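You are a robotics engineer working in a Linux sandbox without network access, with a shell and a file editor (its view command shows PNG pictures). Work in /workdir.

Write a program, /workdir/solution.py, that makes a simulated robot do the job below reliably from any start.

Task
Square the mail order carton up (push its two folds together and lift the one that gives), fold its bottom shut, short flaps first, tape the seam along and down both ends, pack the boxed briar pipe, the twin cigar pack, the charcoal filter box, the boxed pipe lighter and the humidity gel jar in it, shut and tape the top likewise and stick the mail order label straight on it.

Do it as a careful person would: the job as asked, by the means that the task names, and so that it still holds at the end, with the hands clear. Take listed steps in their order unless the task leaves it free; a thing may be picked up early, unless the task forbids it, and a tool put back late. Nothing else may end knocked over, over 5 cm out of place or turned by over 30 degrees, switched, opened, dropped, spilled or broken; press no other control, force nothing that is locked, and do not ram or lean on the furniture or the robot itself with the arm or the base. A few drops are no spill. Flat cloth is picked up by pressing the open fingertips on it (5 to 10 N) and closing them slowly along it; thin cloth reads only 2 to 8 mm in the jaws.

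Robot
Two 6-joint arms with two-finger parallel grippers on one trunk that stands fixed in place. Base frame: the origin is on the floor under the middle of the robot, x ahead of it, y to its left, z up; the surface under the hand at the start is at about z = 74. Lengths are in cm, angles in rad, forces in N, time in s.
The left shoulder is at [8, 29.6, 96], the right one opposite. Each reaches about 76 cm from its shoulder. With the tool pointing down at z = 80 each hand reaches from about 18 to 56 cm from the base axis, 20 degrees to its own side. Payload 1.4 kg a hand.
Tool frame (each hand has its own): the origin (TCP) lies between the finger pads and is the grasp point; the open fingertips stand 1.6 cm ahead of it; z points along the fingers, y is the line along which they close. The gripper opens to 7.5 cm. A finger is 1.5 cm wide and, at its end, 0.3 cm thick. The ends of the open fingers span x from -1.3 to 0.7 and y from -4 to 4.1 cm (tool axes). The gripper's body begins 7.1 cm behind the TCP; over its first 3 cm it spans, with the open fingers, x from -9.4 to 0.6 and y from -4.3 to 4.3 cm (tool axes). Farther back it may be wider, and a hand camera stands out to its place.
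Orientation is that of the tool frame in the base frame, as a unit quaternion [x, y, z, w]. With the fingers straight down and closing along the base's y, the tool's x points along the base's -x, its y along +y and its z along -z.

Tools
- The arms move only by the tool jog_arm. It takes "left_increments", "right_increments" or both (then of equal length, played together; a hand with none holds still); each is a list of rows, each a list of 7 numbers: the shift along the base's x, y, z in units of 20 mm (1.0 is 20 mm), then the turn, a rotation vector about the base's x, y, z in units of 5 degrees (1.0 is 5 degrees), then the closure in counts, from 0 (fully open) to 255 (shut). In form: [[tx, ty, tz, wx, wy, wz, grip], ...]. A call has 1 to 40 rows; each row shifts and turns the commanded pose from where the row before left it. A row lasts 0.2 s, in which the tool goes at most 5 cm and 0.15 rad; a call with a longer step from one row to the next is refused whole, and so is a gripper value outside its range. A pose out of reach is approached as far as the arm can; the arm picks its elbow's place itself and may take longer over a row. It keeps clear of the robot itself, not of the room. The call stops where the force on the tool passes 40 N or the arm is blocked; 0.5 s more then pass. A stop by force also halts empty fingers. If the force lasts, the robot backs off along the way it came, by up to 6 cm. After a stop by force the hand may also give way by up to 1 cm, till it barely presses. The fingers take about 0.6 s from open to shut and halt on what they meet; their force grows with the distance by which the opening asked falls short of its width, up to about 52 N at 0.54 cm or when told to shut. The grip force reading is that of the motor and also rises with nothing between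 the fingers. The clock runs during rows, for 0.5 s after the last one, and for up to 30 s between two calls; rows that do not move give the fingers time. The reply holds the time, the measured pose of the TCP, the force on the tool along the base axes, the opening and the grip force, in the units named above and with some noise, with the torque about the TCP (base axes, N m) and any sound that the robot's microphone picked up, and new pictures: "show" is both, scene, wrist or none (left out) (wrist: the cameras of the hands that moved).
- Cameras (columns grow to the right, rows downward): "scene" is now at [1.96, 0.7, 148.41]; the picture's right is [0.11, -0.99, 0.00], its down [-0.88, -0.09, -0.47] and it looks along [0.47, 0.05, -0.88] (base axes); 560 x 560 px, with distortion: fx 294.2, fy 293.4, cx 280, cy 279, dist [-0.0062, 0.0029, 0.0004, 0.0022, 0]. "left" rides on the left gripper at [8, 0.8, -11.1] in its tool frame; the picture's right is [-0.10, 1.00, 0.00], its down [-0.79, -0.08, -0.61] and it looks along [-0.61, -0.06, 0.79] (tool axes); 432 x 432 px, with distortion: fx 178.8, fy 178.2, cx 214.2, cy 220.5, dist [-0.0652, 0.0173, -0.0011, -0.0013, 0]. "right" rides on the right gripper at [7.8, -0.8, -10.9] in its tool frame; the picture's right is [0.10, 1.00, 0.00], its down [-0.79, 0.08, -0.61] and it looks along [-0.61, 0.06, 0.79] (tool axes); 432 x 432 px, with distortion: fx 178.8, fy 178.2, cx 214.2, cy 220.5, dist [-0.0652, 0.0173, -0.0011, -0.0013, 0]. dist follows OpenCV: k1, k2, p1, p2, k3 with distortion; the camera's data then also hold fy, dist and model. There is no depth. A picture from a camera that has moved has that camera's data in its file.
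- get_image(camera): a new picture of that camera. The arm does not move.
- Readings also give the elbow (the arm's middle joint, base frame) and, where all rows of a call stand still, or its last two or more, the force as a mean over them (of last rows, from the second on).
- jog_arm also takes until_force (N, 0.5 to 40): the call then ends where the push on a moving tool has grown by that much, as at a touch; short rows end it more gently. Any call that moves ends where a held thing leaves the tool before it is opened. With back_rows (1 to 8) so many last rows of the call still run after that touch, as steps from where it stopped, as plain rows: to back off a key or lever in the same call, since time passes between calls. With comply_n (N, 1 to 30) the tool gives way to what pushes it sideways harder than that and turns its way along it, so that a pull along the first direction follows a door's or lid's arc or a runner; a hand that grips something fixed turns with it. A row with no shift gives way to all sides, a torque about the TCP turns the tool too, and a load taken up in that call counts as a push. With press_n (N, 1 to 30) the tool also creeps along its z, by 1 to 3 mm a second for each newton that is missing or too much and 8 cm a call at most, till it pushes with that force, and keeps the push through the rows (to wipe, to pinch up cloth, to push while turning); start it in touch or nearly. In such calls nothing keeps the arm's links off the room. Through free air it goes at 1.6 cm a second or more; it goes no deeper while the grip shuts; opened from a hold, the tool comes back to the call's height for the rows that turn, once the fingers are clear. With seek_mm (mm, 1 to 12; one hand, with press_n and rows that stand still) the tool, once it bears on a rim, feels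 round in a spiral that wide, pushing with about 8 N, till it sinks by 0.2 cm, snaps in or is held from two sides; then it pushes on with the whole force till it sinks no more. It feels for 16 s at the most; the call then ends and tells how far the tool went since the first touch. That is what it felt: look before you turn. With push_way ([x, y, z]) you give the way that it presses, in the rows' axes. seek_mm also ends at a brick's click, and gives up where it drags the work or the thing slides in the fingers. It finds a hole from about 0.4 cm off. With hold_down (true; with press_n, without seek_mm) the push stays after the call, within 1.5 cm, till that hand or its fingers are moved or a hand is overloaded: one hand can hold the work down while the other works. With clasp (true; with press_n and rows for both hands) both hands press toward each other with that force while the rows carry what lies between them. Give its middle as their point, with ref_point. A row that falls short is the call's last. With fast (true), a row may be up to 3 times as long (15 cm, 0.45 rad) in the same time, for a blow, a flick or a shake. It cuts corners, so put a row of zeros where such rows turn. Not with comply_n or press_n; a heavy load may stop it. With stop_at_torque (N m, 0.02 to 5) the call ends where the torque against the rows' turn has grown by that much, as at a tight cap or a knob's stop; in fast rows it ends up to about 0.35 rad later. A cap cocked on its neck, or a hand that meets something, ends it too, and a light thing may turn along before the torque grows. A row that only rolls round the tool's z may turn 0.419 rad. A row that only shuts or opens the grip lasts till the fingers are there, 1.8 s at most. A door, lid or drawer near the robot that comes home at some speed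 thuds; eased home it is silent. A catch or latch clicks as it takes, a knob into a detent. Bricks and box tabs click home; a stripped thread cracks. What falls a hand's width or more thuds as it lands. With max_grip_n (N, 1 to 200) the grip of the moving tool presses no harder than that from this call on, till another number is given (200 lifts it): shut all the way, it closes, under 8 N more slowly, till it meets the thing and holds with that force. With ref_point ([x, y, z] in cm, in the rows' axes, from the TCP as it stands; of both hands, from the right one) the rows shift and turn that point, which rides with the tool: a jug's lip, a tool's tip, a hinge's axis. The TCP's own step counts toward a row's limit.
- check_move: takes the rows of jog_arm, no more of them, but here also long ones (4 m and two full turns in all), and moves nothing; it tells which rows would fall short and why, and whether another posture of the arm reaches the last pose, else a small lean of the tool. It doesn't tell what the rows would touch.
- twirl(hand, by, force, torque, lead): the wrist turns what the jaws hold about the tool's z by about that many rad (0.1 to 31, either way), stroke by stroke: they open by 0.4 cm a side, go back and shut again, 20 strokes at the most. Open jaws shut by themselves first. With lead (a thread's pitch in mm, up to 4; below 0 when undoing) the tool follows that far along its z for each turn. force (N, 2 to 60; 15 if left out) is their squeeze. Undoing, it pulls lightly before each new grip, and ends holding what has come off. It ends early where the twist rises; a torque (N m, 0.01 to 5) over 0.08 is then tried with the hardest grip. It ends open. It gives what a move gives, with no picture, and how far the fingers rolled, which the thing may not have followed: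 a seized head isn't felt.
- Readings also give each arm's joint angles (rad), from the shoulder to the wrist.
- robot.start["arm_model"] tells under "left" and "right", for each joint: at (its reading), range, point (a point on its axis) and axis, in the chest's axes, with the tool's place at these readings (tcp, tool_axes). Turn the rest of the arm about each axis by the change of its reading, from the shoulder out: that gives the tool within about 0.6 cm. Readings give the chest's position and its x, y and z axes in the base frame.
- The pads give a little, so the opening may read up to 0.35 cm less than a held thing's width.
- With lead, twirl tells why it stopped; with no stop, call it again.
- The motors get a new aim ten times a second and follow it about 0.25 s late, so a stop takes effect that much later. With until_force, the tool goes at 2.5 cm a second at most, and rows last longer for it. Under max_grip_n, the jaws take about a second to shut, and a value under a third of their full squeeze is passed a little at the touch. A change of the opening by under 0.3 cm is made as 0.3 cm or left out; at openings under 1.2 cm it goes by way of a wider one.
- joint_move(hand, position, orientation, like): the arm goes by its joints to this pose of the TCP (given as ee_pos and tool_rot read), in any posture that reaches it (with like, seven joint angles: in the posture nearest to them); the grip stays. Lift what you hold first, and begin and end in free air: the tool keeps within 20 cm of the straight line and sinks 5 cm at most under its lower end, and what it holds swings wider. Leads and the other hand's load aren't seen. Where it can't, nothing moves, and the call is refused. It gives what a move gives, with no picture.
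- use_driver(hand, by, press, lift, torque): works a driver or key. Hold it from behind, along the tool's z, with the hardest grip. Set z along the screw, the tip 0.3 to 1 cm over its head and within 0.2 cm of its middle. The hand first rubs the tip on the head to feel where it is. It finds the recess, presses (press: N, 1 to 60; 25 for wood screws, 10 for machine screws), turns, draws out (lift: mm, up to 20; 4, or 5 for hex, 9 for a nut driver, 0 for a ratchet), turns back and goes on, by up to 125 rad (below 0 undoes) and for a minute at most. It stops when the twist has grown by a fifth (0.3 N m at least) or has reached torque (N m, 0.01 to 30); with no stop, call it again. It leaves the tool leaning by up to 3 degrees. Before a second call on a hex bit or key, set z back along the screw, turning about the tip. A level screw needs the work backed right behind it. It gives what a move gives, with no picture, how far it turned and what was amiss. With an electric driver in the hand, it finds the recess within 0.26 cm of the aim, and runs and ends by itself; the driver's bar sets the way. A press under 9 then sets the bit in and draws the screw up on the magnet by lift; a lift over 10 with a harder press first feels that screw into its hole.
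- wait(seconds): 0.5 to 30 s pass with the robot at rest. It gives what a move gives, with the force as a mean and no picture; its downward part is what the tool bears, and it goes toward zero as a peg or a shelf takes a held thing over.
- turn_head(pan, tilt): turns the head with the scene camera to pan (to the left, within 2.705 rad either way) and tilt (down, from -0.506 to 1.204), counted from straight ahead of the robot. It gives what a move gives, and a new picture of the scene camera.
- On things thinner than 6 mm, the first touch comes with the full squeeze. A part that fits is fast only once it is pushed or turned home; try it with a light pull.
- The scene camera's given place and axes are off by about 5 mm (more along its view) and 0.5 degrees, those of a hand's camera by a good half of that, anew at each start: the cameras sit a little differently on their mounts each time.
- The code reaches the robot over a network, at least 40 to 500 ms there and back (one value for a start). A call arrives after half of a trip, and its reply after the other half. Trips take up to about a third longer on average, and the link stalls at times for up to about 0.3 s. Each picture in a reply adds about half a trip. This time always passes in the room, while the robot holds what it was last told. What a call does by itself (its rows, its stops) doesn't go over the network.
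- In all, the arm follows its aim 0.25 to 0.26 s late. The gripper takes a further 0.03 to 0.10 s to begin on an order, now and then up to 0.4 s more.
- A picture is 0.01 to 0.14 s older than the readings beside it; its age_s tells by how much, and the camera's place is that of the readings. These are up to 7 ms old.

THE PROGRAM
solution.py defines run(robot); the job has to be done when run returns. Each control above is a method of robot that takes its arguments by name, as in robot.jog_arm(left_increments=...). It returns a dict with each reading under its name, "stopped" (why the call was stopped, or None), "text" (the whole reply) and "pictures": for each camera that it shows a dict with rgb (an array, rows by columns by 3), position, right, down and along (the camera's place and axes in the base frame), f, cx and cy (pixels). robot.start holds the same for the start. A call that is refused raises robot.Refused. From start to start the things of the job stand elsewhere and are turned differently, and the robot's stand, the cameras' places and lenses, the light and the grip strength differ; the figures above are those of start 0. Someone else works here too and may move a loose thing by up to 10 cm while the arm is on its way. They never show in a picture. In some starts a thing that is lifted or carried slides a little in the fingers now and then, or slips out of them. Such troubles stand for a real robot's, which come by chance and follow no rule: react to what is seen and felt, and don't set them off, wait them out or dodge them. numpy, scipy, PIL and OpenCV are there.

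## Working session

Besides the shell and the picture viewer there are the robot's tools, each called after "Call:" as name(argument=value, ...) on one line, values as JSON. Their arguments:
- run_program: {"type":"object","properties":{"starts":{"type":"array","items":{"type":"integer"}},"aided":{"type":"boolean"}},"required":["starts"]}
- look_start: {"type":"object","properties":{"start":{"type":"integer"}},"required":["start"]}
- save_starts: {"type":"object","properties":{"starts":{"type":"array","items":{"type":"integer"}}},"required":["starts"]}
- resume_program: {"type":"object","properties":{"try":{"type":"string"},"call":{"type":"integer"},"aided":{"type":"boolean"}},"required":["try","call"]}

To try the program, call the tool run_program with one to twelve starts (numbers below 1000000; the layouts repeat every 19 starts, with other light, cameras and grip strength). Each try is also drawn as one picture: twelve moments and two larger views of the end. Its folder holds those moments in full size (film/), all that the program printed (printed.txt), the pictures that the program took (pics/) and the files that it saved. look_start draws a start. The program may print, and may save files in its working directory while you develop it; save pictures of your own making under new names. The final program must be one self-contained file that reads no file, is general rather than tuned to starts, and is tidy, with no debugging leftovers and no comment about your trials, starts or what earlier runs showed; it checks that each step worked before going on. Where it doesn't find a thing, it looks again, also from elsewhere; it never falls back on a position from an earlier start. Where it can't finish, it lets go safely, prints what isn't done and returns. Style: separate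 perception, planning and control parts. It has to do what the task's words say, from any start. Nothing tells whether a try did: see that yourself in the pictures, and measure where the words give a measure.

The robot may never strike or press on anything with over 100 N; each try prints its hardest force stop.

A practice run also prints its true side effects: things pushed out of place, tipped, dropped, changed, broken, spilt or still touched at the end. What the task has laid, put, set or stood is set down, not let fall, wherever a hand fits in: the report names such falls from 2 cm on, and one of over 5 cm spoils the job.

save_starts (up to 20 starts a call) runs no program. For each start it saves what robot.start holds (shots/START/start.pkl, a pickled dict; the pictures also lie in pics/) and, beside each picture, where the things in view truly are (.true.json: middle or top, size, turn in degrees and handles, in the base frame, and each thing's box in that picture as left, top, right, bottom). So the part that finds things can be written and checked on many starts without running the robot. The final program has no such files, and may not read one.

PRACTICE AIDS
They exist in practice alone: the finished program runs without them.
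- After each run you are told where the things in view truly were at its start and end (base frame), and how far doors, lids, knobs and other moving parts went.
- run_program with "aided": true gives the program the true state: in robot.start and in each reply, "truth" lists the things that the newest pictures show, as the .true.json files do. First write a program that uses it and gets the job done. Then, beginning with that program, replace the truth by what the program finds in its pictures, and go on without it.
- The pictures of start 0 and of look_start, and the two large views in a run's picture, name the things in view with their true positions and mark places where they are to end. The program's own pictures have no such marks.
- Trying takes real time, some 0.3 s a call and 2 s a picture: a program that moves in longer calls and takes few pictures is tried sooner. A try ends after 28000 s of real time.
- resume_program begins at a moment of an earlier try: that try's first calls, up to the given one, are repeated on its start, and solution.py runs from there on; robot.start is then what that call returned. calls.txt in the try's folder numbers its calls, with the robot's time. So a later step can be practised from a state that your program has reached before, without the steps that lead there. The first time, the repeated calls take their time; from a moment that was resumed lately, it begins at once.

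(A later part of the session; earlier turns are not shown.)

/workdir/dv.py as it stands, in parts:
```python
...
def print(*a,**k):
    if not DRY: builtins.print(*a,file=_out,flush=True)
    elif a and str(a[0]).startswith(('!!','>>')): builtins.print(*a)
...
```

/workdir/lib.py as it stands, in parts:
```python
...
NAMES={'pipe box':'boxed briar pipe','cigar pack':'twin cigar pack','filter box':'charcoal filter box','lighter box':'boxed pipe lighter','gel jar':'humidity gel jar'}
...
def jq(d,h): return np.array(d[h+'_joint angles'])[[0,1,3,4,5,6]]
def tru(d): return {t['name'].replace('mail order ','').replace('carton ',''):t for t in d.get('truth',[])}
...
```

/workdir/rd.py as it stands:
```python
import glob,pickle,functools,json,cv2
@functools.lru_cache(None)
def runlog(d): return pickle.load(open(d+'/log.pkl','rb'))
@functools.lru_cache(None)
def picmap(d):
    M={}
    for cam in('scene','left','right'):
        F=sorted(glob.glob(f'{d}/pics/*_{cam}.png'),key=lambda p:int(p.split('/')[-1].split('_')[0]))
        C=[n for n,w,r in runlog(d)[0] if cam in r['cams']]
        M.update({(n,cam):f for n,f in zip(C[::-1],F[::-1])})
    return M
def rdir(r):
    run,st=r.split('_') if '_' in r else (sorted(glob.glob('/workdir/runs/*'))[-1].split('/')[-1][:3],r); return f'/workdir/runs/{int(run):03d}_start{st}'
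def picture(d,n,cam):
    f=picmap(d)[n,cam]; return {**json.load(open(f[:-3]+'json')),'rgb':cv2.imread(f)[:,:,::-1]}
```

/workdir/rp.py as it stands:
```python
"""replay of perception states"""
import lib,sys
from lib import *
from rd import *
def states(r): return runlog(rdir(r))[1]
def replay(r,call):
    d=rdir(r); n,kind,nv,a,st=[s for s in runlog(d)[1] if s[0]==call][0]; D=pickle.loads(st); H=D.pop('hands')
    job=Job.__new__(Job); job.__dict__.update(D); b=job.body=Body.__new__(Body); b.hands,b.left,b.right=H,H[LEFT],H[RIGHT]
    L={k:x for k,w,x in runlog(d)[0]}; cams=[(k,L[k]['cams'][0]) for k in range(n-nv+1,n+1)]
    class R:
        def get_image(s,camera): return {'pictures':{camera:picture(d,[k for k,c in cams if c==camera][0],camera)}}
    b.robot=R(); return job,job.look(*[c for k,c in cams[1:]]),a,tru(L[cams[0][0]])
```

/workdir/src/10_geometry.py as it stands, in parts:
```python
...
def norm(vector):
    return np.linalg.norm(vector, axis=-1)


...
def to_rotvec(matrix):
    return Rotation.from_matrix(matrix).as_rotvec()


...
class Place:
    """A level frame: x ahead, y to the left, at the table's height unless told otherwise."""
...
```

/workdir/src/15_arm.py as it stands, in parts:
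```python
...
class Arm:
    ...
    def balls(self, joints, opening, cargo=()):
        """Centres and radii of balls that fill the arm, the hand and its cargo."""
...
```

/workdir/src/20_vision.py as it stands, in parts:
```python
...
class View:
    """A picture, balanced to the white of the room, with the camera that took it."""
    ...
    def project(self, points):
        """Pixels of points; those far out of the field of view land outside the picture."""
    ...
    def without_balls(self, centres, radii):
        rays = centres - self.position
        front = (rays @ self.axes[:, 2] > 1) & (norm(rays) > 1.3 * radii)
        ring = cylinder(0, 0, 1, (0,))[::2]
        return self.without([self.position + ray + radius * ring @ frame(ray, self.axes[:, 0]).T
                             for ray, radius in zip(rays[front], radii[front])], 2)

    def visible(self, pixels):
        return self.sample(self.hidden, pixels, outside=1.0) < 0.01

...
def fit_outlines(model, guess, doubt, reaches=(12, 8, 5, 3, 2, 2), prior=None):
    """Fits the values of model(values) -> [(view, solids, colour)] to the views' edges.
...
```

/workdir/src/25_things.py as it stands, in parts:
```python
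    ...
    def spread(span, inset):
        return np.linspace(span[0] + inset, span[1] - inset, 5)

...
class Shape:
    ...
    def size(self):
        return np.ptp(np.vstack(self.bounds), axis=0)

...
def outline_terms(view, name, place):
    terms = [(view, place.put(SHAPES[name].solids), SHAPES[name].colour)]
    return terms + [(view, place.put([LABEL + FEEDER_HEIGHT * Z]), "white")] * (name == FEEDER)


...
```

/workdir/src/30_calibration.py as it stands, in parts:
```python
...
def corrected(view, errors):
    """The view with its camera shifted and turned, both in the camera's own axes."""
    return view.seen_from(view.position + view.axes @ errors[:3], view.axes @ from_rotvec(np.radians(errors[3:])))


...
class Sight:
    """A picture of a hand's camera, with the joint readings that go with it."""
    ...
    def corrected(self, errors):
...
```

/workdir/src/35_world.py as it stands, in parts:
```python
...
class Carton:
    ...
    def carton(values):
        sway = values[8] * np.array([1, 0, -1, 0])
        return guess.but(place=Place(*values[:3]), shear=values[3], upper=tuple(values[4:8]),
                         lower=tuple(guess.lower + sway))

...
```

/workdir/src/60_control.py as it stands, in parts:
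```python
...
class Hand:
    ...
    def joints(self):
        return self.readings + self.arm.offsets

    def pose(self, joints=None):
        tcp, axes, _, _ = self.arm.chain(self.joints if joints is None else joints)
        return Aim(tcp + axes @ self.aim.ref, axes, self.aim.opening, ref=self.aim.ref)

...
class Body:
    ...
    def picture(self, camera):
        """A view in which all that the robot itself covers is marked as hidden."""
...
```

View /workdir/v/a.png

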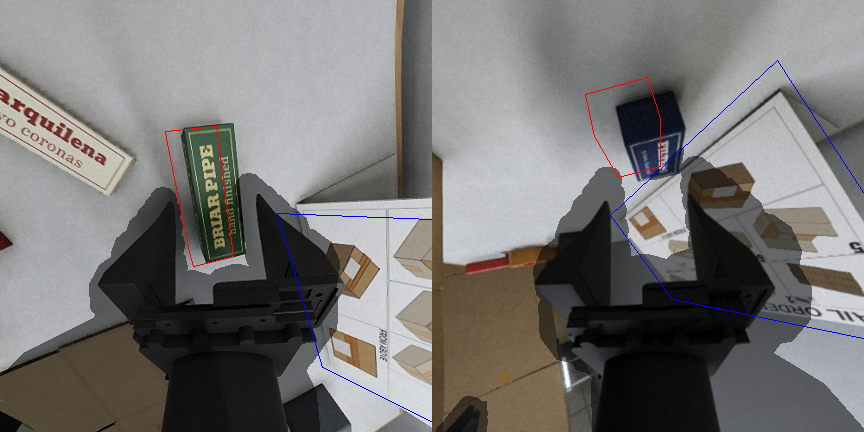

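```bash
cd /workdir; cat src/30_calibration.py src/15_arm.py
```

```text
# ======================================================================================
# Perception: calibration of the cameras and arms
# ======================================================================================

HEAD_DOUBT = (0.5, 0.5, 0.9, 0.5, 0.5, 0.5)
JOINT_DOUBT, SHIFT_DOUBT, MOUNT_DOUBT = (0.2, 0.25, 0.25, 2.5, 2.5, 2.5), (0.1,) * 3, (0.25, 0.25, 0.4, 0.28, 0.28, 0.28)
ARM_DOUBT = JOINT_DOUBT + SHIFT_DOUBT + MOUNT_DOUBT


def corrected(view, errors):
    """The view with its camera shifted and turned, both in the camera's own axes."""
    return view.seen_from(view.position + view.axes @ errors[:3], view.axes @ from_rotvec(np.radians(errors[3:])))


@functools.lru_cache(maxsize=None)
def middle_postures(hand):
    arm = Arm(hand)
    joints, _ = arm.posture(arm.shoulder + rot_z(np.array([-30, 0, 30])) @ (36, 0, -11), np.array([DOWN] * 3))
    return joints, arm.chain(joints)[0].mean(0)


def calibrated_arm(hand, errors):
    """The readings are right on average in the middle of the arm's range; the wrist is off."""
    offsets = np.radians(errors[:6] + 0.31 * errors[4] * np.eye(6)[0])
    joints, middle = middle_postures(hand)
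    return Arm(hand, offsets, middle - Arm(hand).chain(joints + offsets)[0].mean(0) + errors[6:9])


@dataclass
class Sight:
    """A picture of a hand's camera, with the joint readings that go with it."""
    hand: str
    view: View
    joints: np.ndarray

    def corrected(self, errors):
        arm = calibrated_arm(self.hand, errors)
        read_tcp, read_axes, _, _ = Arm(self.hand).chain(self.joints)
        tcp, axes, _, _ = arm.chain(self.joints + arm.offsets)
        change = axes @ read_axes.T
        view = self.view.seen_from(tcp + change @ (self.view.position - read_tcp), change @ self.view.axes)
        return corrected(view, errors[9:])


def calibrate(scene, sights, places):
    """Finds the errors that make all cameras agree about where the things lie.

    Gives the errors by camera, or None if the views could not be matched.
    """
    def shown(view):
        return [name for name in places if name == FLAT or view.visible(view.project(places[name].at()[None])).all()]

    def terms(view, names, spots):
        return [term for name in names for term in outline_terms(view, name, spots[name])]

    def hand_terms(hand, errors, spots):
        return [term for sight in sights if sight.hand == hand
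                for term in terms(sight.corrected(errors), shown(sight.view), spots)]

    def all_terms(values):
        spots = {name: Place(*spot) for name, spot in zip(places, values[36:].reshape(-1, 3))}
        return (terms(corrected(scene, values[:6]), places, spots) + hand_terms(LEFT, values[6:21], spots)
                + hand_terms(RIGHT, values[21:36], spots))

    loose = JOINT_DOUBT + (0.7,) * 3
    rough = [fit_outlines(lambda values: hand_terms(hand, np.r_[values, np.zeros(6)], places),
                          np.zeros(9), loose, (30, 22, 15, 10, 7, 5)) for hand in SIDE]
    spots = np.ravel([[*place] for place in places.values()])
    guess = np.r_[np.zeros(6), rough[0].values, np.zeros(6), rough[1].values, np.zeros(6), spots]
    fit = fit_outlines(all_terms, guess, HEAD_DOUBT + ARM_DOUBT * 2 + (3, 3, 5) * len(places), (5, 4, 3, 2),
                       prior=np.r_[np.zeros(36), spots])
    if min(part.support for part in rough) < 0.15 or fit.support < 0.45:
        return None
    return {"scene": fit.values[:6], LEFT: fit.values[6:21], RIGHT: fit.values[21:36]}


# ======================================================================================
# Arm model
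# ======================================================================================

LEFT, RIGHT = "left", "right"
SIDE = {LEFT: 1.0, RIGHT: -1.0}
TIP = np.array([0.0, 0.0, 1.6])
WIDE, SHUT = 7.5, 0.0
JOINT_LOW = np.array([-2.55, -1.5, 0.42, -1.52, 0.2, -2.04])
JOINT_HIGH = np.array([3.0, 2.03, 2.9, 1.52, 2.95, 2.04])
SERVO_STIFFNESS = np.array([80.0, 80.0, 80.0, 10.0, 10.0, 10.0])


@dataclass
class Aim:
    """The tool point `ref` is at `point` and pushes there with `force` and `moment`."""
    point: np.ndarray
    axes: np.ndarray
    opening: float = SHUT
    force: np.ndarray = field(default_factory=ZERO.copy)
    ref: np.ndarray = field(default_factory=TIP.copy)
    moment: np.ndarray = field(default_factory=ZERO.copy)

    @property
    def tcp(self):
        return self.point - self.axes @ self.ref

    def but(self, **changes):
        return replace(self, **changes)

    def moved(self, shift):
        return self.but(point=self.point + shift)

    def backed(self, distance):
        return self.moved(-distance * self.axes[:, 2])

    def put(self, place):
        """The aim in the base frame, if it is told in that of a place."""
        rotation = rot_z(place.yaw)
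        return self.but(point=place.at(*self.point), axes=rotation @ self.axes,
                        force=rotation @ self.force, moment=rotation @ self.moment)

    def relaxed(self):
        return self.but(force=ZERO, moment=ZERO)

    def about(self, ref):
        """The same aim, told for another tool point."""
        shift = self.axes @ np.subtract(ref, self.ref)
        return self.but(point=self.point + shift, ref=ref, moment=self.moment - np.cross(shift / 100, self.force))

    def time_to(self, other, speed):
        turned = np.degrees(norm(to_rotvec(other.axes @ self.axes.T)))
        return max(norm(self.about(other.ref).point - other.point) / speed, turned / 33, norm(other.force - self.force) / 20)

    def toward(self, other, part):
        start = self.about(other.ref)

        def blend(name):
            return getattr(start, name) * (1 - part) + getattr(other, name) * part

        axes = from_rotvec(to_rotvec(other.axes @ start.axes.T) * part) @ start.axes
        return other.but(point=blend("point"), axes=axes, force=blend("force"), moment=blend("moment"))


@functools.lru_cache(maxsize=None)
def hand_balls(side, opening):
    """Balls (x, y, z, radius) that fill the gripper and its camera, in tool axes."""
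    balls = [(8.1, 0.8 * side, -12.1, 2.0)]
    balls += [(x, 0, -12.1, 0.9) for x in (0, 1.8, 3.6, 5.4)]
    balls += [(-4.4, 0, z, 3.1) for z in (-10.5, -14, -17)]
    balls += [(x, y, -8.1, 1.1) for x in (-8.5, -6.4, -4.4, -2.4, -0.3) for y in (-3.3, 3.3)]
    balls += [(x, y, -8.1, 1.1) for x in (-8.5, -0.3) for y in (-1.1, 1.1)]
    for z, heel in ((1.4, -1.0), (0.4, -2.0), (-0.8, -3.2), (-2.2, -4.5), (-3.9, -6.2), (-6.1, -9.4)):
        radius = min(0.15 + 0.135 * (1.6 - z), 1.1)
        for x in np.linspace(0.65 - radius, heel + radius, 2 + int(-heel / 4)):
            balls += [(x, s * (opening / 2 + radius), z, radius) for s in (-1, 1)]
    return np.array(balls)


class Arm:
    """Kinematics of one arm, whose true joint angles are its readings plus offsets."""

    LINKS = np.array([[0, 0, 0], [2, 0, 0], [0, 0, 26.4], [-6, 0, 24.5], [0, 0, 7.4], [0, 0, 0]])

    def __init__(self, hand, offsets=np.zeros(6), shift=ZERO):
        self.hand, self.side, self.offsets = hand, SIDE[hand], offsets
        self.shoulder = np.array([6.0, 30.0 * self.side, 96.0]) + shift
        self.low, self.high = JOINT_LOW + offsets, JOINT_HIGH + offsets

    def chain(self, joints):
        """TCP, tool axes, joint places and joint axes, for one posture or an array of them."""
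        rotation = np.broadcast_to(np.eye(3), joints.shape[:-1] + (3, 3))
        point, points, axes = self.shoulder, [], []
        for k, axis in enumerate((-self.side * Z, Y, Y, Y, -self.side * X, Y)):
            point = point + rotation @ self.LINKS[k]
            points.append(point)
            axes.append(rotation @ axis)
            rotation = rotation @ turn(axis, joints[..., k])
        tcp = point + rotation @ np.array([4.4, -16.63 * self.side, 0])
        return tcp, rotation @ rot_x(90 * self.side), np.stack(points, -2), np.stack(axes, -2)

    def posture(self, tcp, axes):
        """Joint angles for tool poses, and how far (rad) they are inside their ranges."""
        wrist = tcp - 4.4 * axes[..., 0] - 16.63 * axes[..., 2] - self.shoulder
        azimuth = np.arctan2(wrist[..., 1], wrist[..., 0])
        local = turn(Z, -azimuth) @ axes
        pitch = (np.arctan2(local[..., 0, 2], local[..., 2, 2]) + 1.25) % (2 * np.pi) - 1.25
        out = norm(wrist[..., :2]) - 2 - 7.4 * np.sin(pitch)
        up = wrist[..., 2] - 7.4 * np.cos(pitch)
        upper, fore = 26.4, np.hypot(6, 24.5)
        stretch = (out ** 2 + up ** 2 - upper ** 2 - fore ** 2) / (2 * upper * fore)
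        bend = np.arccos(np.clip(stretch, -1, 1))
        lift = np.arctan2(out, up) - np.arctan2(fore * np.sin(bend), upper + fore * np.cos(bend))
        elbow = bend + np.arctan2(6, 24.5)
        across = np.cos(pitch)[..., None] * local[..., 0, :] - np.sin(pitch)[..., None] * local[..., 2, :]
        joints = np.stack([-self.side * azimuth, lift, elbow, pitch - lift - elbow,
                           np.arccos(np.clip(-self.side * local[..., 1, 2], -1, 1)),
                           self.side * np.arctan2(across[..., 1], across[..., 0])], -1)
        return joints, self.margin(joints) - np.maximum(np.abs(stretch) - 1, 0)

    def margin(self, joints):
        return np.minimum(joints - self.low, self.high - joints).min(-1)

    def strain(self, joints, point, force, moment=ZERO):
        """How far (rad) the joints have to be told beyond their places to give a push."""
        _, _, points, axes = self.chain(joints)
        torques = np.cross((point[..., None, :] - points) / 100, force[..., None, :]) + moment[..., None, :]
        return (torques * axes).sum(-1) / SERVO_STIFFNESS

    def reach(self, aim):
        """Joint angles for an aim; at a joint's end the tool leans, but keeps its point."""
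        joints, _ = self.posture(aim.tcp, aim.axes)
        strain = self.strain(joints, aim.point, aim.force, aim.moment)
        low, high = self.low - np.minimum(strain, 0), self.high - np.maximum(strain, 0)
        if np.all((joints >= low) & (joints <= high)):
            return joints
        for _ in range(6):
            joints = np.clip(joints, low, high)
            tcp, tool, points, axes = self.chain(joints)
            point = tcp + tool @ aim.ref
            miss = np.r_[aim.point - point, 1.5 * to_rotvec(aim.axes @ tool.T)]
            slopes = np.vstack([np.cross(axes, point - points).T, 1.5 * axes.T])
            bounds = np.maximum(low - joints, -0.25), np.minimum(high - joints, 0.25)
            joints = joints + lsq_linear(slopes, miss, bounds, method="bvls").x
        return joints

    def balls(self, joints, opening, cargo=()):
        """Centres and radii of balls that fill the arm, the hand and its cargo."""
        tcp, tool, points, axes = self.chain(joints)
        hand = np.vstack([hand_balls(self.side, round(opening, 1)), np.reshape(cargo, (-1, 4))])
        shoulder, elbow, pitch, wrist = (points[..., k, :] for k in (1, 2, 3, 4))
        links = [(wrist + self.side * k * axes[..., 4, :], 3.4) for k in (0, 3.5, 6.5)] + [(pitch, 4.2)]
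        links += [(elbow + k * (pitch - elbow), 3.9) for k in (0, 0.2, 0.4, 0.6, 0.8)]
        links += [(shoulder + k * (elbow - shoulder), 4.3) for k in (0.5, 0.75)]
        centres = [np.stack([link[0] for link in links], -2), tcp[..., None, :] + hand[:, :3] @ tool.swapaxes(-1, -2)]
        return np.concatenate(centres, -2), np.r_[[link[1] for link in links], hand[:, 3]]
```

```bash
cd /workdir; export OMP_NUM_THREADS=1; cat > t.py <<'E'
from rp import *
import sys
for r in sys.argv[1:]:
  seen=set()
  for s in states(r):
    if s[1]!='confirm' or s[2]!=2: continue
    job,views,a,T=replay(r,s[0]); w=job.world; n=a[0]
    if n not in GOODS: continue
    t=T.get(NAMES[n]); 
    if t is None: g=w.places[n]
    else: g=Place(*t['centre'][:2],t['yaw'],w.places[n].z)
    h=[k for k in SIDE if norm(job.body.hands[k].pose().tcp-views[1].position)<16][0]
    if not seen: print(r,np.round(w.errors[LEFT],1)); seen.add(1)
    fit=fit_outlines(lambda values: outline_terms(views[1],n,Place(*values,g.z)),[*g],(2,2,15),(30,22,15,10,6,4,3,2,2))
    print(s[0],n[:4],h[0],np.round(job.body.hands[h].readings,2),'e',np.round(fit.values-[*g],1),'%.2f'%fit.support)
E
python3 t.py 067_8 067_16 067_10 067_2
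```

```text
067_8 [-0.1 -0.   0.1  3.6  1.3  4.1 -0.   0.1 -0.   0.1  0.1 -0.  -0.   0.1 -0. ]
22 gel  l [0.29 0.65 1.58 0.84 1.55 0.06] e [-0.2 -0.1 -0.1] 1.00
38 pipe l [ 0.31  1.34  0.41  1.02  1.88 -1.73] e [ 1.5 -0.5 -1.1] 0.56
43 pipe l [ 0.32  1.33  0.43  1.    1.89 -1.73] e [ 1.4 -0.5 -1. ] 0.59
48 pipe l [ 0.32  1.34  0.41  1.02  1.89 -1.73] e [ 1.5 -0.5 -1.1] 0.49
55 pipe l [ 0.32  1.34  0.42  1.01  1.89 -1.73] e [ 1.4 -0.5 -1. ] 0.73
60 pipe l [ 0.32  1.32  0.45  0.99  1.89 -1.73] e [ 1.4 -0.5 -1. ] 0.60
65 pipe l [ 0.32  1.34  0.41  1.02  1.89 -1.73] e [ 1.5 -0.5 -1. ] 0.66
72 pipe l [ 0.32  1.3   0.5   0.97  1.89 -1.74] e [ 1.2 -0.4 -0.9] 0.65
77 pipe l [ 0.32  1.29  0.51  0.97  1.89 -1.73] e [ 1.2 -0.4 -0.9] 0.52
82 pipe l [ 0.32  1.27  0.55  0.94  1.89 -1.73] e [ 1.1 -0.4 -0.8] 0.59
89 pipe l [ 0.32  1.29  0.52  0.96  1.89 -1.73] e [ 1.2 -0.4 -0.9] 0.55
94 pipe l [ 0.33  1.31  0.48  0.98  1.89 -1.73] e [ 1.3 -0.4 -1. ] 0.58
99 pipe l [ 0.32  1.29  0.5   0.97  1.89 -1.72] e [ 1.3 -0.4 -0.9] 0.51
067_16 [-0.  -0.1  0.1  4.8 -0.9 -1.5 -0.   0.1 -0.   0.1  0.2 -0.  -0.4 -0.2 -0.1]
22 gel  l [0.6  0.38 2.02 0.65 1.58 0.32] e [-0.1 -0.3  1.5] 1.00
38 ligh l [0.18 0.9  1.14 0.85 1.65 0.39] e [ 0.6  0.1 -0.3] 0.78
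55 ciga l [0.55 0.92 1.1  0.88 1.67 0.5 ] e [ 0.2 -0.4 -1. ] 0.56
71 pipe l [ 0.26  1.11  0.85  0.56  1.05 -0.69] e [ 1.4 -0.5 -0.3] 0.66
242 ciga l [-0.11  0.26  2.25  0.02  1.54 -0.06] e [ 0.2  0.1 -1. ] 0.71
260 pipe l [0.15 1.09 0.8  0.97 2.08 1.2 ] e [1.3 0.5 0.4] 0.83
279 gel  l [-0.07  0.42  2.05  0.81  0.88 -1.88] e [-0.2  0.  -1.1] 0.65
297 filt l [ 0.58  1.13  0.82  0.37  1.36 -0.46] e [ 1.4 -0.7 -2.2] 0.63
302 filt l [ 0.55  1.25  0.59  0.51  1.26 -0.59] e [ 1.8 -0.2 -0.9] 0.37
307 filt l [ 0.56  1.26  0.56  0.52  1.27 -0.58] e [ 2.4 -1.6  0.1] 0.58
315 filt l [ 0.58  1.11  0.87  0.3   1.37 -0.63] e [ 1.3 -1.   1.7] 0.58
320 filt l [ 0.58  1.13  0.85  0.31  1.36 -0.64] e [ 1.4 -0.8 -0.2] 0.41
325 filt l [ 0.59  1.13  0.84  0.3   1.37 -0.64] e [ 1.4 -1.1  2. ] 0.55
333 filt l [ 0.58  1.12  0.86  0.3   1.36 -0.64] e [ 1.2 -0.7  1.6] 0.42
338 filt l [ 0.58  1.14  0.82  0.32  1.36 -0.64] e [ 1.4 -0.7  1.9] 0.43
343 filt l [ 0.58  1.14  0.81  0.32  1.36 -0.64] e [ 1.4 -0.7  1.6] 0.43
351 filt l [ 0.58  1.12  0.86  0.3   1.37 -0.63] e [ 1.2 -0.7  1.5] 0.42
356 filt l [ 0.58  1.14  0.83  0.3   1.36 -0.63] e [ 1.5 -1.2  1.8] 0.51
361 filt l [ 0.58  1.13  0.84  0.31  1.36 -0.63] e [ 1.2 -0.4  1.5] 0.39
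067_10 [-0.3 -0.  -0.   0.3 -0.6 -5.6 -0.   0.1 -0.   0.2  0.4 -0.3 -0.1  0.1  0.2]
22 filt l [0.   1.03 0.96 1.11 1.42 1.87] e [ 0.1  0.1 -0.5] 0.92
38 ciga l [0.37 1.14 0.83 0.43 1.63 0.15] e [ 0.5 -0.3 -0.5] 0.65
54 ligh r [ 0.4   1.17  0.77  0.38  1.44 -0.48] e [ 0.3  0.3 -0.1] 0.94
69 ligh l [0.9  1.02 0.88 1.13 1.92 1.4 ] e [ 0.9 -0.6 -3.2] 0.43
85 ligh l [0.9  1.02 0.88 1.14 1.92 1.4 ] e [ 0.8 -0.4 -0.1] 0.53
101 ligh l [0.9  1.02 0.87 1.15 1.92 1.4 ] e [ 0.8 -0.5  0.2] 0.47
117 pipe r [0.05 1.09 0.85 0.96 1.38 1.87] e [ 0.2 -0.2 -0.1] 0.91
357 ciga l [-0.14  0.79  1.48  0.27  1.12 -0.48] e [ 0.2 -0.  -0.5] 0.83
067_2 [-0.3  0.   0.1 -1.7 -0.2  1.3  0.   0.1  0.   0.1  0.5 -0.2 -0.1 -0.1  0. ]
29 gel  l [ 0.59  0.8   1.34  1.03  1.58 -1.  ] e [ 0.1 -0.1  0. ] 0.81
45 filt l [0.35 1.07 0.83 1.14 1.7  0.75] e [ 0.2 -0.1  0.1] 0.87
61 pipe l [0.42 1.31 0.5  0.63 1.66 0.08] e [ 0.5 -0.3  0.4] 0.71
306 ciga l [0.07 1.03 0.92 1.26 2.1  1.65] e [ 0.1  0.1 -0.1] 0.76
325 pipe l [-0.4   1.01  0.94  0.88  1.45 -0.39] e [-0.1  0.5  0.4] 0.78
343 gel  l [-0.18  0.29  2.35 -0.13  1.89  0.35] e [ 0.1  0.2 -0.1] 0.54
361 filt l [-0.23  0.78  1.39  0.66  1.5  -0.25] e [0.1 0.2 0.3] 0.82
379 ligh l [-0.09  0.4   2.02  0.58  1.59  0.07] e [-0.   0.1  0.5] 0.81
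```

```bash
cd /workdir; export OMP_NUM_THREADS=1; cat idf3.py | head -60; cat rd.py; cat lib.py
```

```text
from lib import *
O=[o for o in pickle.load(open('wr.pkl','rb')) if o['k']>=10 and o['sup']>.52 and o['spread'][:3].max()<.25]
keys=sorted({(o['k'],o['h']) for o in O}); print(len(O))
for o in O:
    t,R,P,A=chain(o['h'],o['q']); o['J']=np.vstack([np.cross(A,o['p0']-P).T*np.pi/180,A.T]); o['M']=np.kron(np.eye(2),R)
    g=lambda c,n:(leverage(P,A,c)@-Z)*(np.arange(6)<n)
    o['G']=np.array([g(P[2],2),g(P[3],3),g(P[4],4),g(P[4]+10*R[:,2],6)-g(P[4],6),g(P[4]+10*R[:,0],6)-g(P[4],6),g(P[4]+10*R[:,1]*SIDE[o['h']],6)-g(P[4],6)])
    o['y']=np.r_[o['p']-o['p0'],np.degrees(to_rotvec(o['R']@o['R0'].T))]; o['lev']=t+1.6*R[:,2]-o['p0']; o['Rt']=R
def solve(own,common,prior,tag):
    no,nc=own(O[0]).shape[1],common(O[0]).shape[1]; N=len(keys)*no+nc; A=np.zeros((len(O),6,N))
    for a,o in zip(A,O): k=keys.index((o['k'],o['h'])); a[:,k*no:k*no+no]=own(o); a[:,N-nc:]=common(o)
    y=np.array([o['y'] for o in O]); w=np.ones((len(O),1))/np.array([.15]*3+[.25]*3)
    for _ in range(4):
        B=(A*w[...,None]).reshape(-1,N); x=np.linalg.solve(B.T@B+np.diag(1/np.r_[np.tile(prior,len(keys)),[100]*nc]**2),B.T@(y*w).ravel()); r=y-A@x
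        w=1/np.array([.15]*3+[.25]*3)/np.sqrt(1+(norm(r)/np.median(norm(r))/2)[:,None]**4)
    tip=r[:,:3]+np.cross(np.radians(r[:,3:]),[o['lev'] for o in O])
    print(tag,'pos',np.median(norm(r[:,:3])).round(2),'rot',np.median(norm(r[:,3:])).round(2),'tip',np.percentile(norm(tip),[50,90]),'common',x[N-nc:])
    return x[:N-nc].reshape(len(keys),no),r
base=lambda o:np.c_[o['J'],o['M']]; pr=[3]*6+[.3]*6
none=lambda o:np.zeros((6,0))
if __name__=='__main__':
    x,r=solve(base,none,pr,'offsets')
    FE=[(1,0),(1,1),(1,2),(1,3),(2,1),(2,2),(2,3),(3,2),(3,3),(3,4),(4,3),(4,4),(5,4),(5,5)]
    grav=lambda o:np.array([o['J'][:,j]*o['G'][m,j] for j,m in FE]).T
    x,r=solve(base,grav,pr,'grav')
    x2,r=solve(base,lambda o:np.c_[grav(o),o['J']*np.sign(o['q']-o['qp'])],pr,'grav+dir')
    for k,v in zip(keys,x): print(k,v)
import glob,pickle,functools,json,cv2
@functools.lru_cache(None)
def runlog(d): return pickle.load(open(d+'/log.pkl','rb'))
@functools.lru_cache(None)
def picmap(d):
    M={}
    for cam in('scene','left','right'):
        F=sorted(glob.glob(f'{d}/pics/*_{cam}.png'),key=lambda p:int(p.split('/')[-1].split('_')[0]))
        C=[n for n,w,r in runlog(d)[0] if cam in r['cams']]
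        M.update({(n,cam):f for n,f in zip(C[::-1],F[::-1])})
    return M
def rdir(r):
    run,st=r.split('_') if '_' in r else (sorted(glob.glob('/workdir/runs/*'))[-1].split('/')[-1][:3],r); return f'/workdir/runs/{int(run):03d}_start{st}'
def picture(d,n,cam):
    f=picmap(d)[n,cam]; return {**json.load(open(f[:-3]+'json')),'rgb':cv2.imread(f)[:,:,::-1]}
"""dev: loads src parts into one namespace"""
import glob
for _f in sorted(glob.glob('/workdir/src/*.py')): exec(compile(open(_f).read(),_f,'exec'))
import pickle
from mont import grid,label as caption
np.set_printoptions(precision=2,suppress=True,linewidth=190)
NAMES={'pipe box':'boxed briar pipe','cigar pack':'twin cigar pack','filter box':'charcoal filter box','lighter box':'boxed pipe lighter','gel jar':'humidity gel jar'}
def show_fit(view,terms,sc=2,crop=None,reach=2):
    im=cv2.resize(np.clip(view.rgb*190,0,255).astype(np.uint8),None,fx=sc,fy=sc,interpolation=cv2.INTER_CUBIC)
    for so,col in terms:
        o=Outline(view,so,col,reach); t=o.targets; o.first,o.second,o.part=o.trace(view,so)
        for P,c in((o.pixels(view,so),(255,0,255)),(t,(0,255,0))):
            for u,v in P: cv2.circle(im,(int(((u+.5)*sc-.5)*8),int(((v+.5)*sc-.5)*8)),6,c,-1,cv2.LINE_AA,3)
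    return im if crop is None else im[int(crop[1]*sc):int(crop[3]*sc),int(crop[0]*sc):int(crop[2]*sc)]

def good_solids(n): return SHAPES[n].solids
def jq(d,h): return np.array(d[h+'_joint angles'])[[0,1,3,4,5,6]]
def tru(d): return {t['name'].replace('mail order ','').replace('carton ',''):t for t in d.get('truth',[])}
def placed(solids,x,y,yaw): return Place(x,y,yaw).put(solids)
```

```bash
cd /workdir; export OMP_NUM_THREADS=1; cat > tc.py <<'E'
from rp import *
from multiprocessing import Pool
def sights(r,h):
    d=rdir(r); L=runlog(d)[0]; out=[]; q=None; T={}; cf={s[0]:s for s in states(r) if s[1]=='confirm'}; last=None
    for n,w,rep in L:
        if h+'_joint angles' in rep: q=jq(rep,h); wd=rep[h+'_grip_width']
        T.update(tru(rep))
        if h in rep['cams'] and (n<20 or n in cf and cf[n][3][0] in GOODS):
            if last is not None and np.abs(q-last).max()<.15: continue
            last=q; v=View(picture(d,n,h)); c,ra=Arm(h).balls(q,wd); v=v.without_balls(c,1.15*ra+.7)
            pl={g:Place(*t['centre'][:2],t['yaw'],t['centre'][2]-SHAPES[g].size[2]/2) for g in (PIPE,FILTERS,LIGHTER,JAR) for t in [tru(rep).get(NAMES[g])] if t and (n<20 or g==cf[n][3][0] or n<100)}
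            pl={g:p for g,p in pl.items() if v.visible(v.project(p.at()[None])).all()}
            if n<100:
                W=pickle.loads([s for s in states(r) if s[0]>=19][0][4])['world']; pl[FLAT]=W.places[FLAT]
            if pl: out.append((n,Sight(h,v,q),pl))
    return out,W.errors[h]
def terms(S,e): return [t for n,s,pl in S for v in [s.corrected(e)] for g,p in pl.items() for t in outline_terms(v,g,p)]
def one(r):
    S,e0=sights(r,LEFT)
    D=(1,1,1,2.5,2.5,2.5)+(1,)*3+MOUNT_DOUBT
    f=fit_outlines(lambda e:terms(S,e),e0,D,(25,20,15,10,7,5,4,3,2),prior=np.zeros(15))
    def sup(e): return np.array([fit_outlines(lambda x:terms([s],e),[0],[1],(2,)).support for s in S])
    return f'{r} old {e0[:9]}\n      new {f.values[:9]} +-{f.spread[:9]}\n   elbow {np.array([s.joints[2] for n,s,p in S])}\n   {sup(e0)}\n   {sup(f.values)}'
if __name__=='__main__':
    with Pool(2) as P:
        for o in P.imap(one,sys.argv[1:]): print(o)
E
time python3 tc.py 067_8 067_16 067_10 067_2 067_3 067_4 067_12 067_15
```

```text
067_8 old [-0.09 -0.03  0.08  3.6   1.31  4.1  -0.02  0.05 -0.02]
      new [-0.43 -0.18  0.08  3.87  1.36  3.92 -0.06  0.01 -0.07] +-[0.18 0.18 0.22 0.17 0.1  0.31 0.07 0.04 0.08]
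   elbow [1.32 2.37 1.6  2.15 1.58 0.41]
   [0.82 0.74 0.77 0.87 0.65 0.14]
   [0.82 0.8  0.77 0.84 0.87 0.24]
067_16 old [-0.03 -0.06  0.14  4.77 -0.85 -1.49 -0.01  0.08 -0.02]
      new [-0.08  1.54  1.05  3.06 -0.61 -1.32 -0.78  0.24  0.05] +-[0.06 0.1  0.21 0.19 0.06 0.27 0.04 0.04 0.07]
   elbow [1.3  2.36 1.59 2.15 2.02 1.14 1.1  0.85 0.8  2.05 0.82 0.59 0.87]
   [0.74 0.85 0.8  0.87 0.69 0.35 0.5  0.22 0.   0.31 0.   0.05 0.  ]
   [0.79 0.75 0.84 0.79 0.62 0.64 0.29 0.5  0.3  0.04 0.58 0.   0.53]
067_10 old [-0.27 -0.03 -0.01  0.3  -0.64 -5.6  -0.01  0.14 -0.03]
      new [-0.03  0.82 -0.26  0.44 -1.05 -4.98  0.14  0.06  0.04] +-[0.08 0.11 0.27 0.25 0.06 0.28 0.06 0.04 0.09]
   elbow [1.31 2.37 1.6  2.15 0.96 0.83 0.89]
   [0.41 0.56 0.58 0.49 0.63 0.27 0.35]
   [0.41 0.59 0.78 0.57 0.78 0.23 0.59]
067_2 old [0. 0. 0. 0. 0. 0. 0. 0. 0.]
      new [-0.36  0.01  0.27 -1.28 -0.68  1.11  0.02  0.12  0.1 ] +-[0.06 0.07 0.2  0.22 0.11 0.28 0.03 0.04 0.06]
   elbow [1.32 2.37 1.6  1.34 0.83 0.5  0.94 2.35 1.39 2.02]
   [0.28 0.06 0.02 0.31 0.29 0.05 0.2  0.23 0.24 0.25]
   [0.71 0.76 0.8  0.61 0.64 0.57 0.2  0.62 0.66 0.78]
067_3 old [-0.26 -0.23 -0.03 -3.79  0.34  3.31  0.03  0.08 -0.07]
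      new [ 0.18 -0.31  0.28 -3.93  0.22  3.54 -0.07  0.08 -0.38] +-[0.07 0.17 0.15 0.1  0.08 0.28 0.02 0.03 0.05]
   elbow [1.31 2.37 1.59 2.15 2.12 2.09 1.55 0.62 2.47 2.35 1.92]
   [0.57 0.49 0.39 0.58 0.25 0.52 0.51 0.   0.46 0.18 0.53]
   [0.79 0.64 0.85 0.86 0.41 0.54 0.74 0.1  0.08 0.16 0.62]
067_4 old [-0.24 -0.13 -0.12  4.11  0.27 -0.9   0.02  0.04 -0.1 ]
      new [-0.04  0.18 -0.51  4.4   0.14 -1.11  0.    0.25 -0.22] +-[0.06 0.08 0.13 0.11 0.05 0.28 0.03 0.03 0.05]
   elbow [1.31 2.36 1.6  2.15 1.76 1.76 1.18 1.39 1.02 0.91 2.35 0.8  0.78 1.08]
   [0.59 0.75 0.73 0.6  0.51 0.51 0.79 0.31 0.23 0.14 0.58 0.   0.   0.44]
   [0.83 0.76 0.85 0.78 0.7  0.77 0.53 0.56 0.82 0.14 0.42 0.14 0.03 0.09]
067_12 old [0. 0. 0. 0. 0. 0. 0. 0. 0.]
      new [ 0.    0.5  -0.27  1.92 -1.66 -0.96  0.07  0.24 -0.03] +-[0.05 0.09 0.11 0.11 0.08 0.28 0.02 0.03 0.05]
   elbow [1.3  2.37 1.61 1.78 1.96 1.6  0.94 0.83 0.87 2.63 2.   2.23]
   [0.12 0.14 0.03 0.11 0.08 0.16 0.34 0.12 0.46 0.38 0.24 0.25]
   [0.53 0.41 0.44 0.39 0.44 0.62 0.45 0.57 0.39 0.58 0.87 0.5 ]
067_15 old [-0.17 -0.08  0.04  1.38  1.08  0.29 -0.01  0.08 -0.03]
      new [-0.25  0.58 -0.25  1.33  1.04  0.29  0.07  0.03 -0.1 ] +-[0.06 0.13 0.14 0.13 0.07 0.28 0.03 0.03 0.05]
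   elbow [1.3  2.37 1.6  2.15 1.44 1.09 0.9  0.86 1.3  1.88 0.7 ]
   [0.71 0.96 0.51 0.74 0.58 0.11 0.29 0.63 0.   0.84 0.85]
   [0.68 0.91 0.51 0.7  0.82 0.45 0.4  0.81 0.5  0.95 0.75]
real	0m7.211s
user	0m12.547s
sys	0m0.223s
```

```bash
cd /workdir; export OMP_NUM_THREADS=1; cat > tc2.py <<'E'
from rp import *
from multiprocessing import Pool
def one(r):
    out=[]; last=None; d=rdir(r); L={n:rep for n,w,rep in runlog(d)[0]}
    for s in states(r):
        if s[1]!='confirm' or s[2]!=2 or s[3][0] not in GOODS: continue
        job,views,a,T=replay(r,s[0]); w=job.world; n=a[0]; T.update(tru(L[s[0]]))
        h=[k for k in SIDE if norm(job.body.hands[k].pose().tcp-views[1].position)<16][0]; H=job.body.hands[h]
        if last is not None and np.abs(H.readings-last).max()<.15: continue
        last=H.readings; v=views[1]
        pl={g:Place(*t['centre'][:2],t['yaw'],w.places[g].z) for g in GOODS if g in w.places for t in [T.get(NAMES[g])] if t}
        pl={g:p for g,p in pl.items() if v.visible(v.project(p.at()[None])).all()}
        if FLAT in w.places: pl[FLAT]=w.places[FLAT]
        def model(e,names=pl):
            u=corrected(v,e); return [t for g in names for t in outline_terms(u,g,pl[g])]+([(u,w.carton.solids,'card')] if w.carton and names is pl else [])
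        if n not in pl: continue
        f=fit_outlines(lambda e:model(np.r_[e,0,0,0],[n]),np.zeros(3),(1.5,)*3,(30,22,15,10,7,5))
        f=fit_outlines(model,np.r_[f.values,0,0,0],(1.5,)*3+(2,)*3,(12,10,7,5,4,3,2),prior=np.zeros(6))
        u=corrected(v,f.values); C=u.axes@v.axes.T; p=H.pose(); tcp=u.position+C@(p.tcp-v.position)
        out.append(f'{r} {s[0]} {h[0]} q{H.readings} d{w.errors[h][3:6].round(1)} true-model {np.round(tcp-p.tcp,1)} rot {np.degrees(to_rotvec(C)).round(1)} model-read {np.round(p.tcp-H.read_pose[0],1)} s{f.support:.2f} {f.spread[:3].max():.2f}')
    return '\n'.join(out)
if __name__=='__main__':
    with Pool(2) as P:
        for o in P.imap(one,sys.argv[1:]): print(re.sub(' +',' ',o))
E
time python3 tc2.py 067_8 067_16 067_10 067_3 067_4
```

```text
067_8 22 l q[0.29 0.65 1.58 0.84 1.55 0.07] d[3.6 1.3 4.1] true-model [0.1 0.1 0.1] rot [ 0.3 -0.3 0.4] model-read [-0.1 0.5 -0.1] s0.87 0.15
067_8 38 l q[ 0.31 1.34 0.41 1.02 1.88 -1.73] d[3.6 1.3 4.1] true-model [-1.4 0.3 -0.3] rot [1.2 0.8 1.4] model-read [-0.1 0.8 -0.7] s0.64 0.41
067_16 22 l q[0.59 0.38 2.02 0.65 1.58 0.32] d[ 4.8 -0.9 -1.5] true-model [0.1 0.3 0.1] rot [-0.1 0.3 0.2] model-read [ 0.2 1.2 -0.2] s0.81 0.13
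067_16 38 l q[0.17 0.9 1.14 0.85 1.65 0.39] d[ 4.8 -0.9 -1.5] true-model [-0.6 -0.1 0.3] rot [ 0.1 0.9 -0. ] model-read [-0.2 0.5 -0.6] s0.83 0.13
067_16 55 l q[0.55 0.92 1.1 0.88 1.67 0.5 ] d[ 4.8 -0.9 -1.5] true-model [-0.2 0.4 0. ] rot [0.2 0.1 0.3] model-read [ 0.1 1.3 -0.5] s0.77 0.18
067_16 71 l q[ 0.26 1.11 0.85 0.56 1.05 -0.69] d[ 4.8 -0.9 -1.5] true-model [-1.3 0.1 -0.3] rot [0.2 0.8 0.3] model-read [ 0.2 0.6 -1.2] s0.89 0.09
067_16 242 l q[-0.11 0.26 2.25 0.02 1.54 -0.06] d[ 4.8 -0.9 -1.5] true-model [-0.1 -0.1 0.1] rot [0.3 0.7 0.4] model-read [-0.1 -0.2 -1.3] s0.52 0.12
067_16 260 l q[0.15 1.09 0.8 0.97 2.08 1.2 ] d[ 4.8 -0.9 -1.5] true-model [-1.2 -0.4 -0.2] rot [ 0. 0.8 -0.1] model-read [-0.2 0.5 -0.8] s0.91 0.13
067_16 279 l q[-0.07 0.42 2.05 0.81 0.88 -1.88] d[ 4.8 -0.9 -1.5] true-model [0.3 0.2 0.1] rot [-0.4 0.4 -0.2] model-read [ 0. -0.2 -0.1] s0.54 0.17
067_16 297 l q[ 0.58 1.13 0.82 0.37 1.36 -0.46] d[ 4.8 -0.9 -1.5] true-model [-1.1 0.3 -0.3] rot [0.4 0.7 0.3] model-read [ 0.6 1.2 -1.7] s0.76 0.34
067_16 302 l q[ 0.55 1.25 0.59 0.51 1.26 -0.59] d[ 4.8 -0.9 -1.5] true-model [-1.8 0.1 -0.5] rot [0.9 0.8 0.3] model-read [ 0.6 1. -1.6] s0.57 0.18
067_16 315 l q[ 0.58 1.11 0.87 0.3 1.37 -0.63] d[ 4.8 -0.9 -1.5] true-model [-0.9 0.3 -0.3] rot [0.6 0.7 0.5] model-read [ 0.7 1. -1.6] s0.50 0.28
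067_10 22 l q[0. 1.03 0.96 1.11 1.42 1.87] d[ 0.3 -0.6 -5.6] true-model [-0. -0.1 -0.1] rot [0.6 0.6 0.4] model-read [-0.4 -0.3 0. ] s0.81 0.31
067_10 38 l q[0.37 1.14 0.83 0.43 1.63 0.15] d[ 0.3 -0.6 -5.6] true-model [-0.3 0.2 -0.2] rot [0.3 1.1 0.5] model-read [ 0.2 0.4 -0.1] s0.59 0.12
067_10 54 r q[ 0.4 1.17 0.77 0.38 1.44 -0.47] d[ 1.7 4.2 -2.1] true-model [-0.2 -0.2 -0.2] rot [0. 0. 0.1] model-read [ 0.3 0.2 -0.7] s0.85 0.12
067_10 69 l q[0.9 1.02 0.89 1.13 1.92 1.4 ] d[ 0.3 -0.6 -5.6] true-model [ 0.1 0.3 -0.6] rot [0.7 0.2 0.4] model-read [ 0. 0.3 -0.1] s0.69 0.09
067_10 117 r q[0.05 1.09 0.85 0.95 1.38 1.87] d[ 1.7 4.2 -2.1] true-model [-0.1 0.3 -0.2] rot [-1.3 0.2 -0.4] model-read [-0.2 0.4 -1. ] s0.79 0.15
067_10 357 l q[-0.14 0.79 1.48 0.27 1.12 -0.48] d[ 0.3 -0.6 -5.6] true-model [-0. 0.2 0.1] rot [-2. 1.4 0.4] model-read [ 0.2 0.3 -0. ] s0.27 0.22
067_3 22 l q[ 0.55 0.34 2.12 0.76 1.57 -0.24] d[-3.8 0.3 3.3] true-model [-0.2 0.2 -0. ] rot [ 0.3 -0.1 0.4] model-read [-0.2 -0.8 -0.3] s0.72 0.07
067_3 38 l q[ 0.08 0.36 2.09 0.76 1.57 -1.3 ] d[-3.8 0.3 3.3] true-model [-0.1 0. 0.1] rot [-0.1 -0.1 0.4] model-read [-0.1 0.1 0. ] s0.76 0.07
067_3 54 l q[-0.14 0.7 1.55 0.96 1.57 1.33] d[-3.8 0.3 3.3] true-model [-0.3 -0.1 0.3] rot [-0.2 -0.6 0.1] model-read [0.4 0.6 0. ] s0.77 0.17
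067_3 247 l q[-0.2 0.54 1.83 0.45 1.21 -0.74] d[-3.8 0.3 3.3] true-model [-1.3 0.6 -0.1] rot [0.4 0.4 1.7] model-read [-0.1 0.5 0.5] s0.33 0.41
067_3 265 l q[ 0.11 1.23 0.62 1.03 0.9 -1.1 ] d[-3.8 0.3 3.3] true-model [ 0.6 1.4 -0.7] rot [-0. 0.8 1.8] model-read [-0.2 0.1 0.5] s0.56 0.08
067_3 283 l q[-0.31 0.13 2.47 0.81 0.85 -1.91] d[-3.8 0.3 3.3] true-model [ 0. -0. 0.1] rot [ 0.2 -0.7 0.3] model-read [-0.3 0.7 -0.2] s0.38 0.26
067_3 301 l q[-0.39 0.14 2.35 0.59 1.68 0.59] d[-3.8 0.3 3.3] true-model [-0. -0.3 0.2] rot [ 0.1 -0.4 -0. ] model-read [0.2 0.8 0. ] s0.92 0.52
067_3 319 l q[-0.35 0.46 1.92 0.78 1.73 1.13] d[-3.8 0.3 3.3] true-model [-0.1 -0.5 0.1] rot [ 0.1 -0. 0.4] model-read [0.3 0.9 0. ] s0.97 0.54
067_4 22 l q[ 0.26 0.55 1.76 0.77 1.57 -0.04] d[ 4.1 0.3 -0.9] true-model [ 0. 0.1 -0. ] rot [-0.1 -0.1 0.3] model-read [ 0. 0.4 -0.2] s0.73 0.10
067_4 27 l q[0.45 0.54 1.76 0.76 1.56 0.16] d[ 4.1 0.3 -0.9] true-model [ 0.1 0.2 -0.1] rot [-0.1 -0.4 0.1] model-read [ 0.1 0.8 -0.3] s0.89 0.09
067_4 43 l q[-0.01 0.89 1.18 1. 1.57 0.02] d[ 4.1 0.3 -0.9] true-model [0.1 0.1 0.2] rot [-0.4 1.4 0.1] model-read [-0.1 0. -0.1] s0.86 0.15
067_4 59 l q[ 0.43 0.77 1.39 0.9 1.57 -1.43] d[ 4.1 0.3 -0.9] true-model [-0.1 0.1 0.1] rot [ 0.6 -0.1 0.3] model-read [ 0.2 0.6 -0.4] s0.71 0.11
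067_4 75 l q[0.2 0.98 1.02 0.65 1.89 0.65] d[ 4.1 0.3 -0.9] true-model [-0.2 0.2 -0.1] rot [-0.3 0.3 -0.3] model-read [-0. 0.4 -0.9] s0.72 0.14
067_4 246 l q[-0.35 0.3 2.13 0.3 1.45 -0.32] d[ 4.1 0.3 -0.9] true-model [-0. -0.1 0.1] rot [-0.4 0.6 -0.2] model-read [-0.1 -0.5 -0.8] s0.85 0.08
067_4 264 l q[-0.02 1.03 0.91 0.86 1.11 -0.98] d[ 4.1 0.3 -0.9] true-model [-0.5 0.4 -0. ] rot [0. 0.5 0.5] model-read [ 0. 0.1 -0.7] s0.61 0.10
067_4 282 l q[0.24 0.2 2.35 0.45 2.29 1.48] d[ 4.1 0.3 -0.9] true-model [0.1 0.3 0. ] rot [-0.4 0.1 -0.2] model-read [ 0. 0.4 -0.5] s0.85 0.23
067_4 301 l q[0.29 1.11 0.8 0.81 1.49 1.86] d[ 4.1 0.3 -0.9] true-model [-0.5 0.6 -0.1] rot [0.5 0.3 0.1] model-read [ 0.1 0.5 -1.2] s0.87 0.49
067_4 317 l q[0.3 1.09 0.78 1.26 1.74 1.88] d[ 4.1 0.3 -0.9] true-model [-0.6 0.5 -0. ] rot [-0.2 -0.2 0.4] model-read [-0.1 0.6 -0.6] s0.94 0.13
067_4 336 l q[-0.16 0.93 1.08 1. 1.41 -1.2 ] d[ 4.1 0.3 -0.9] true-model [-0.1 0. 0. ] rot [0.1 0.6 0.1] model-read [-0.1 -0.2 -0.5] s0.52 0.18
real	0m3.480s
user	0m5.934s
sys	0m0.156s
```

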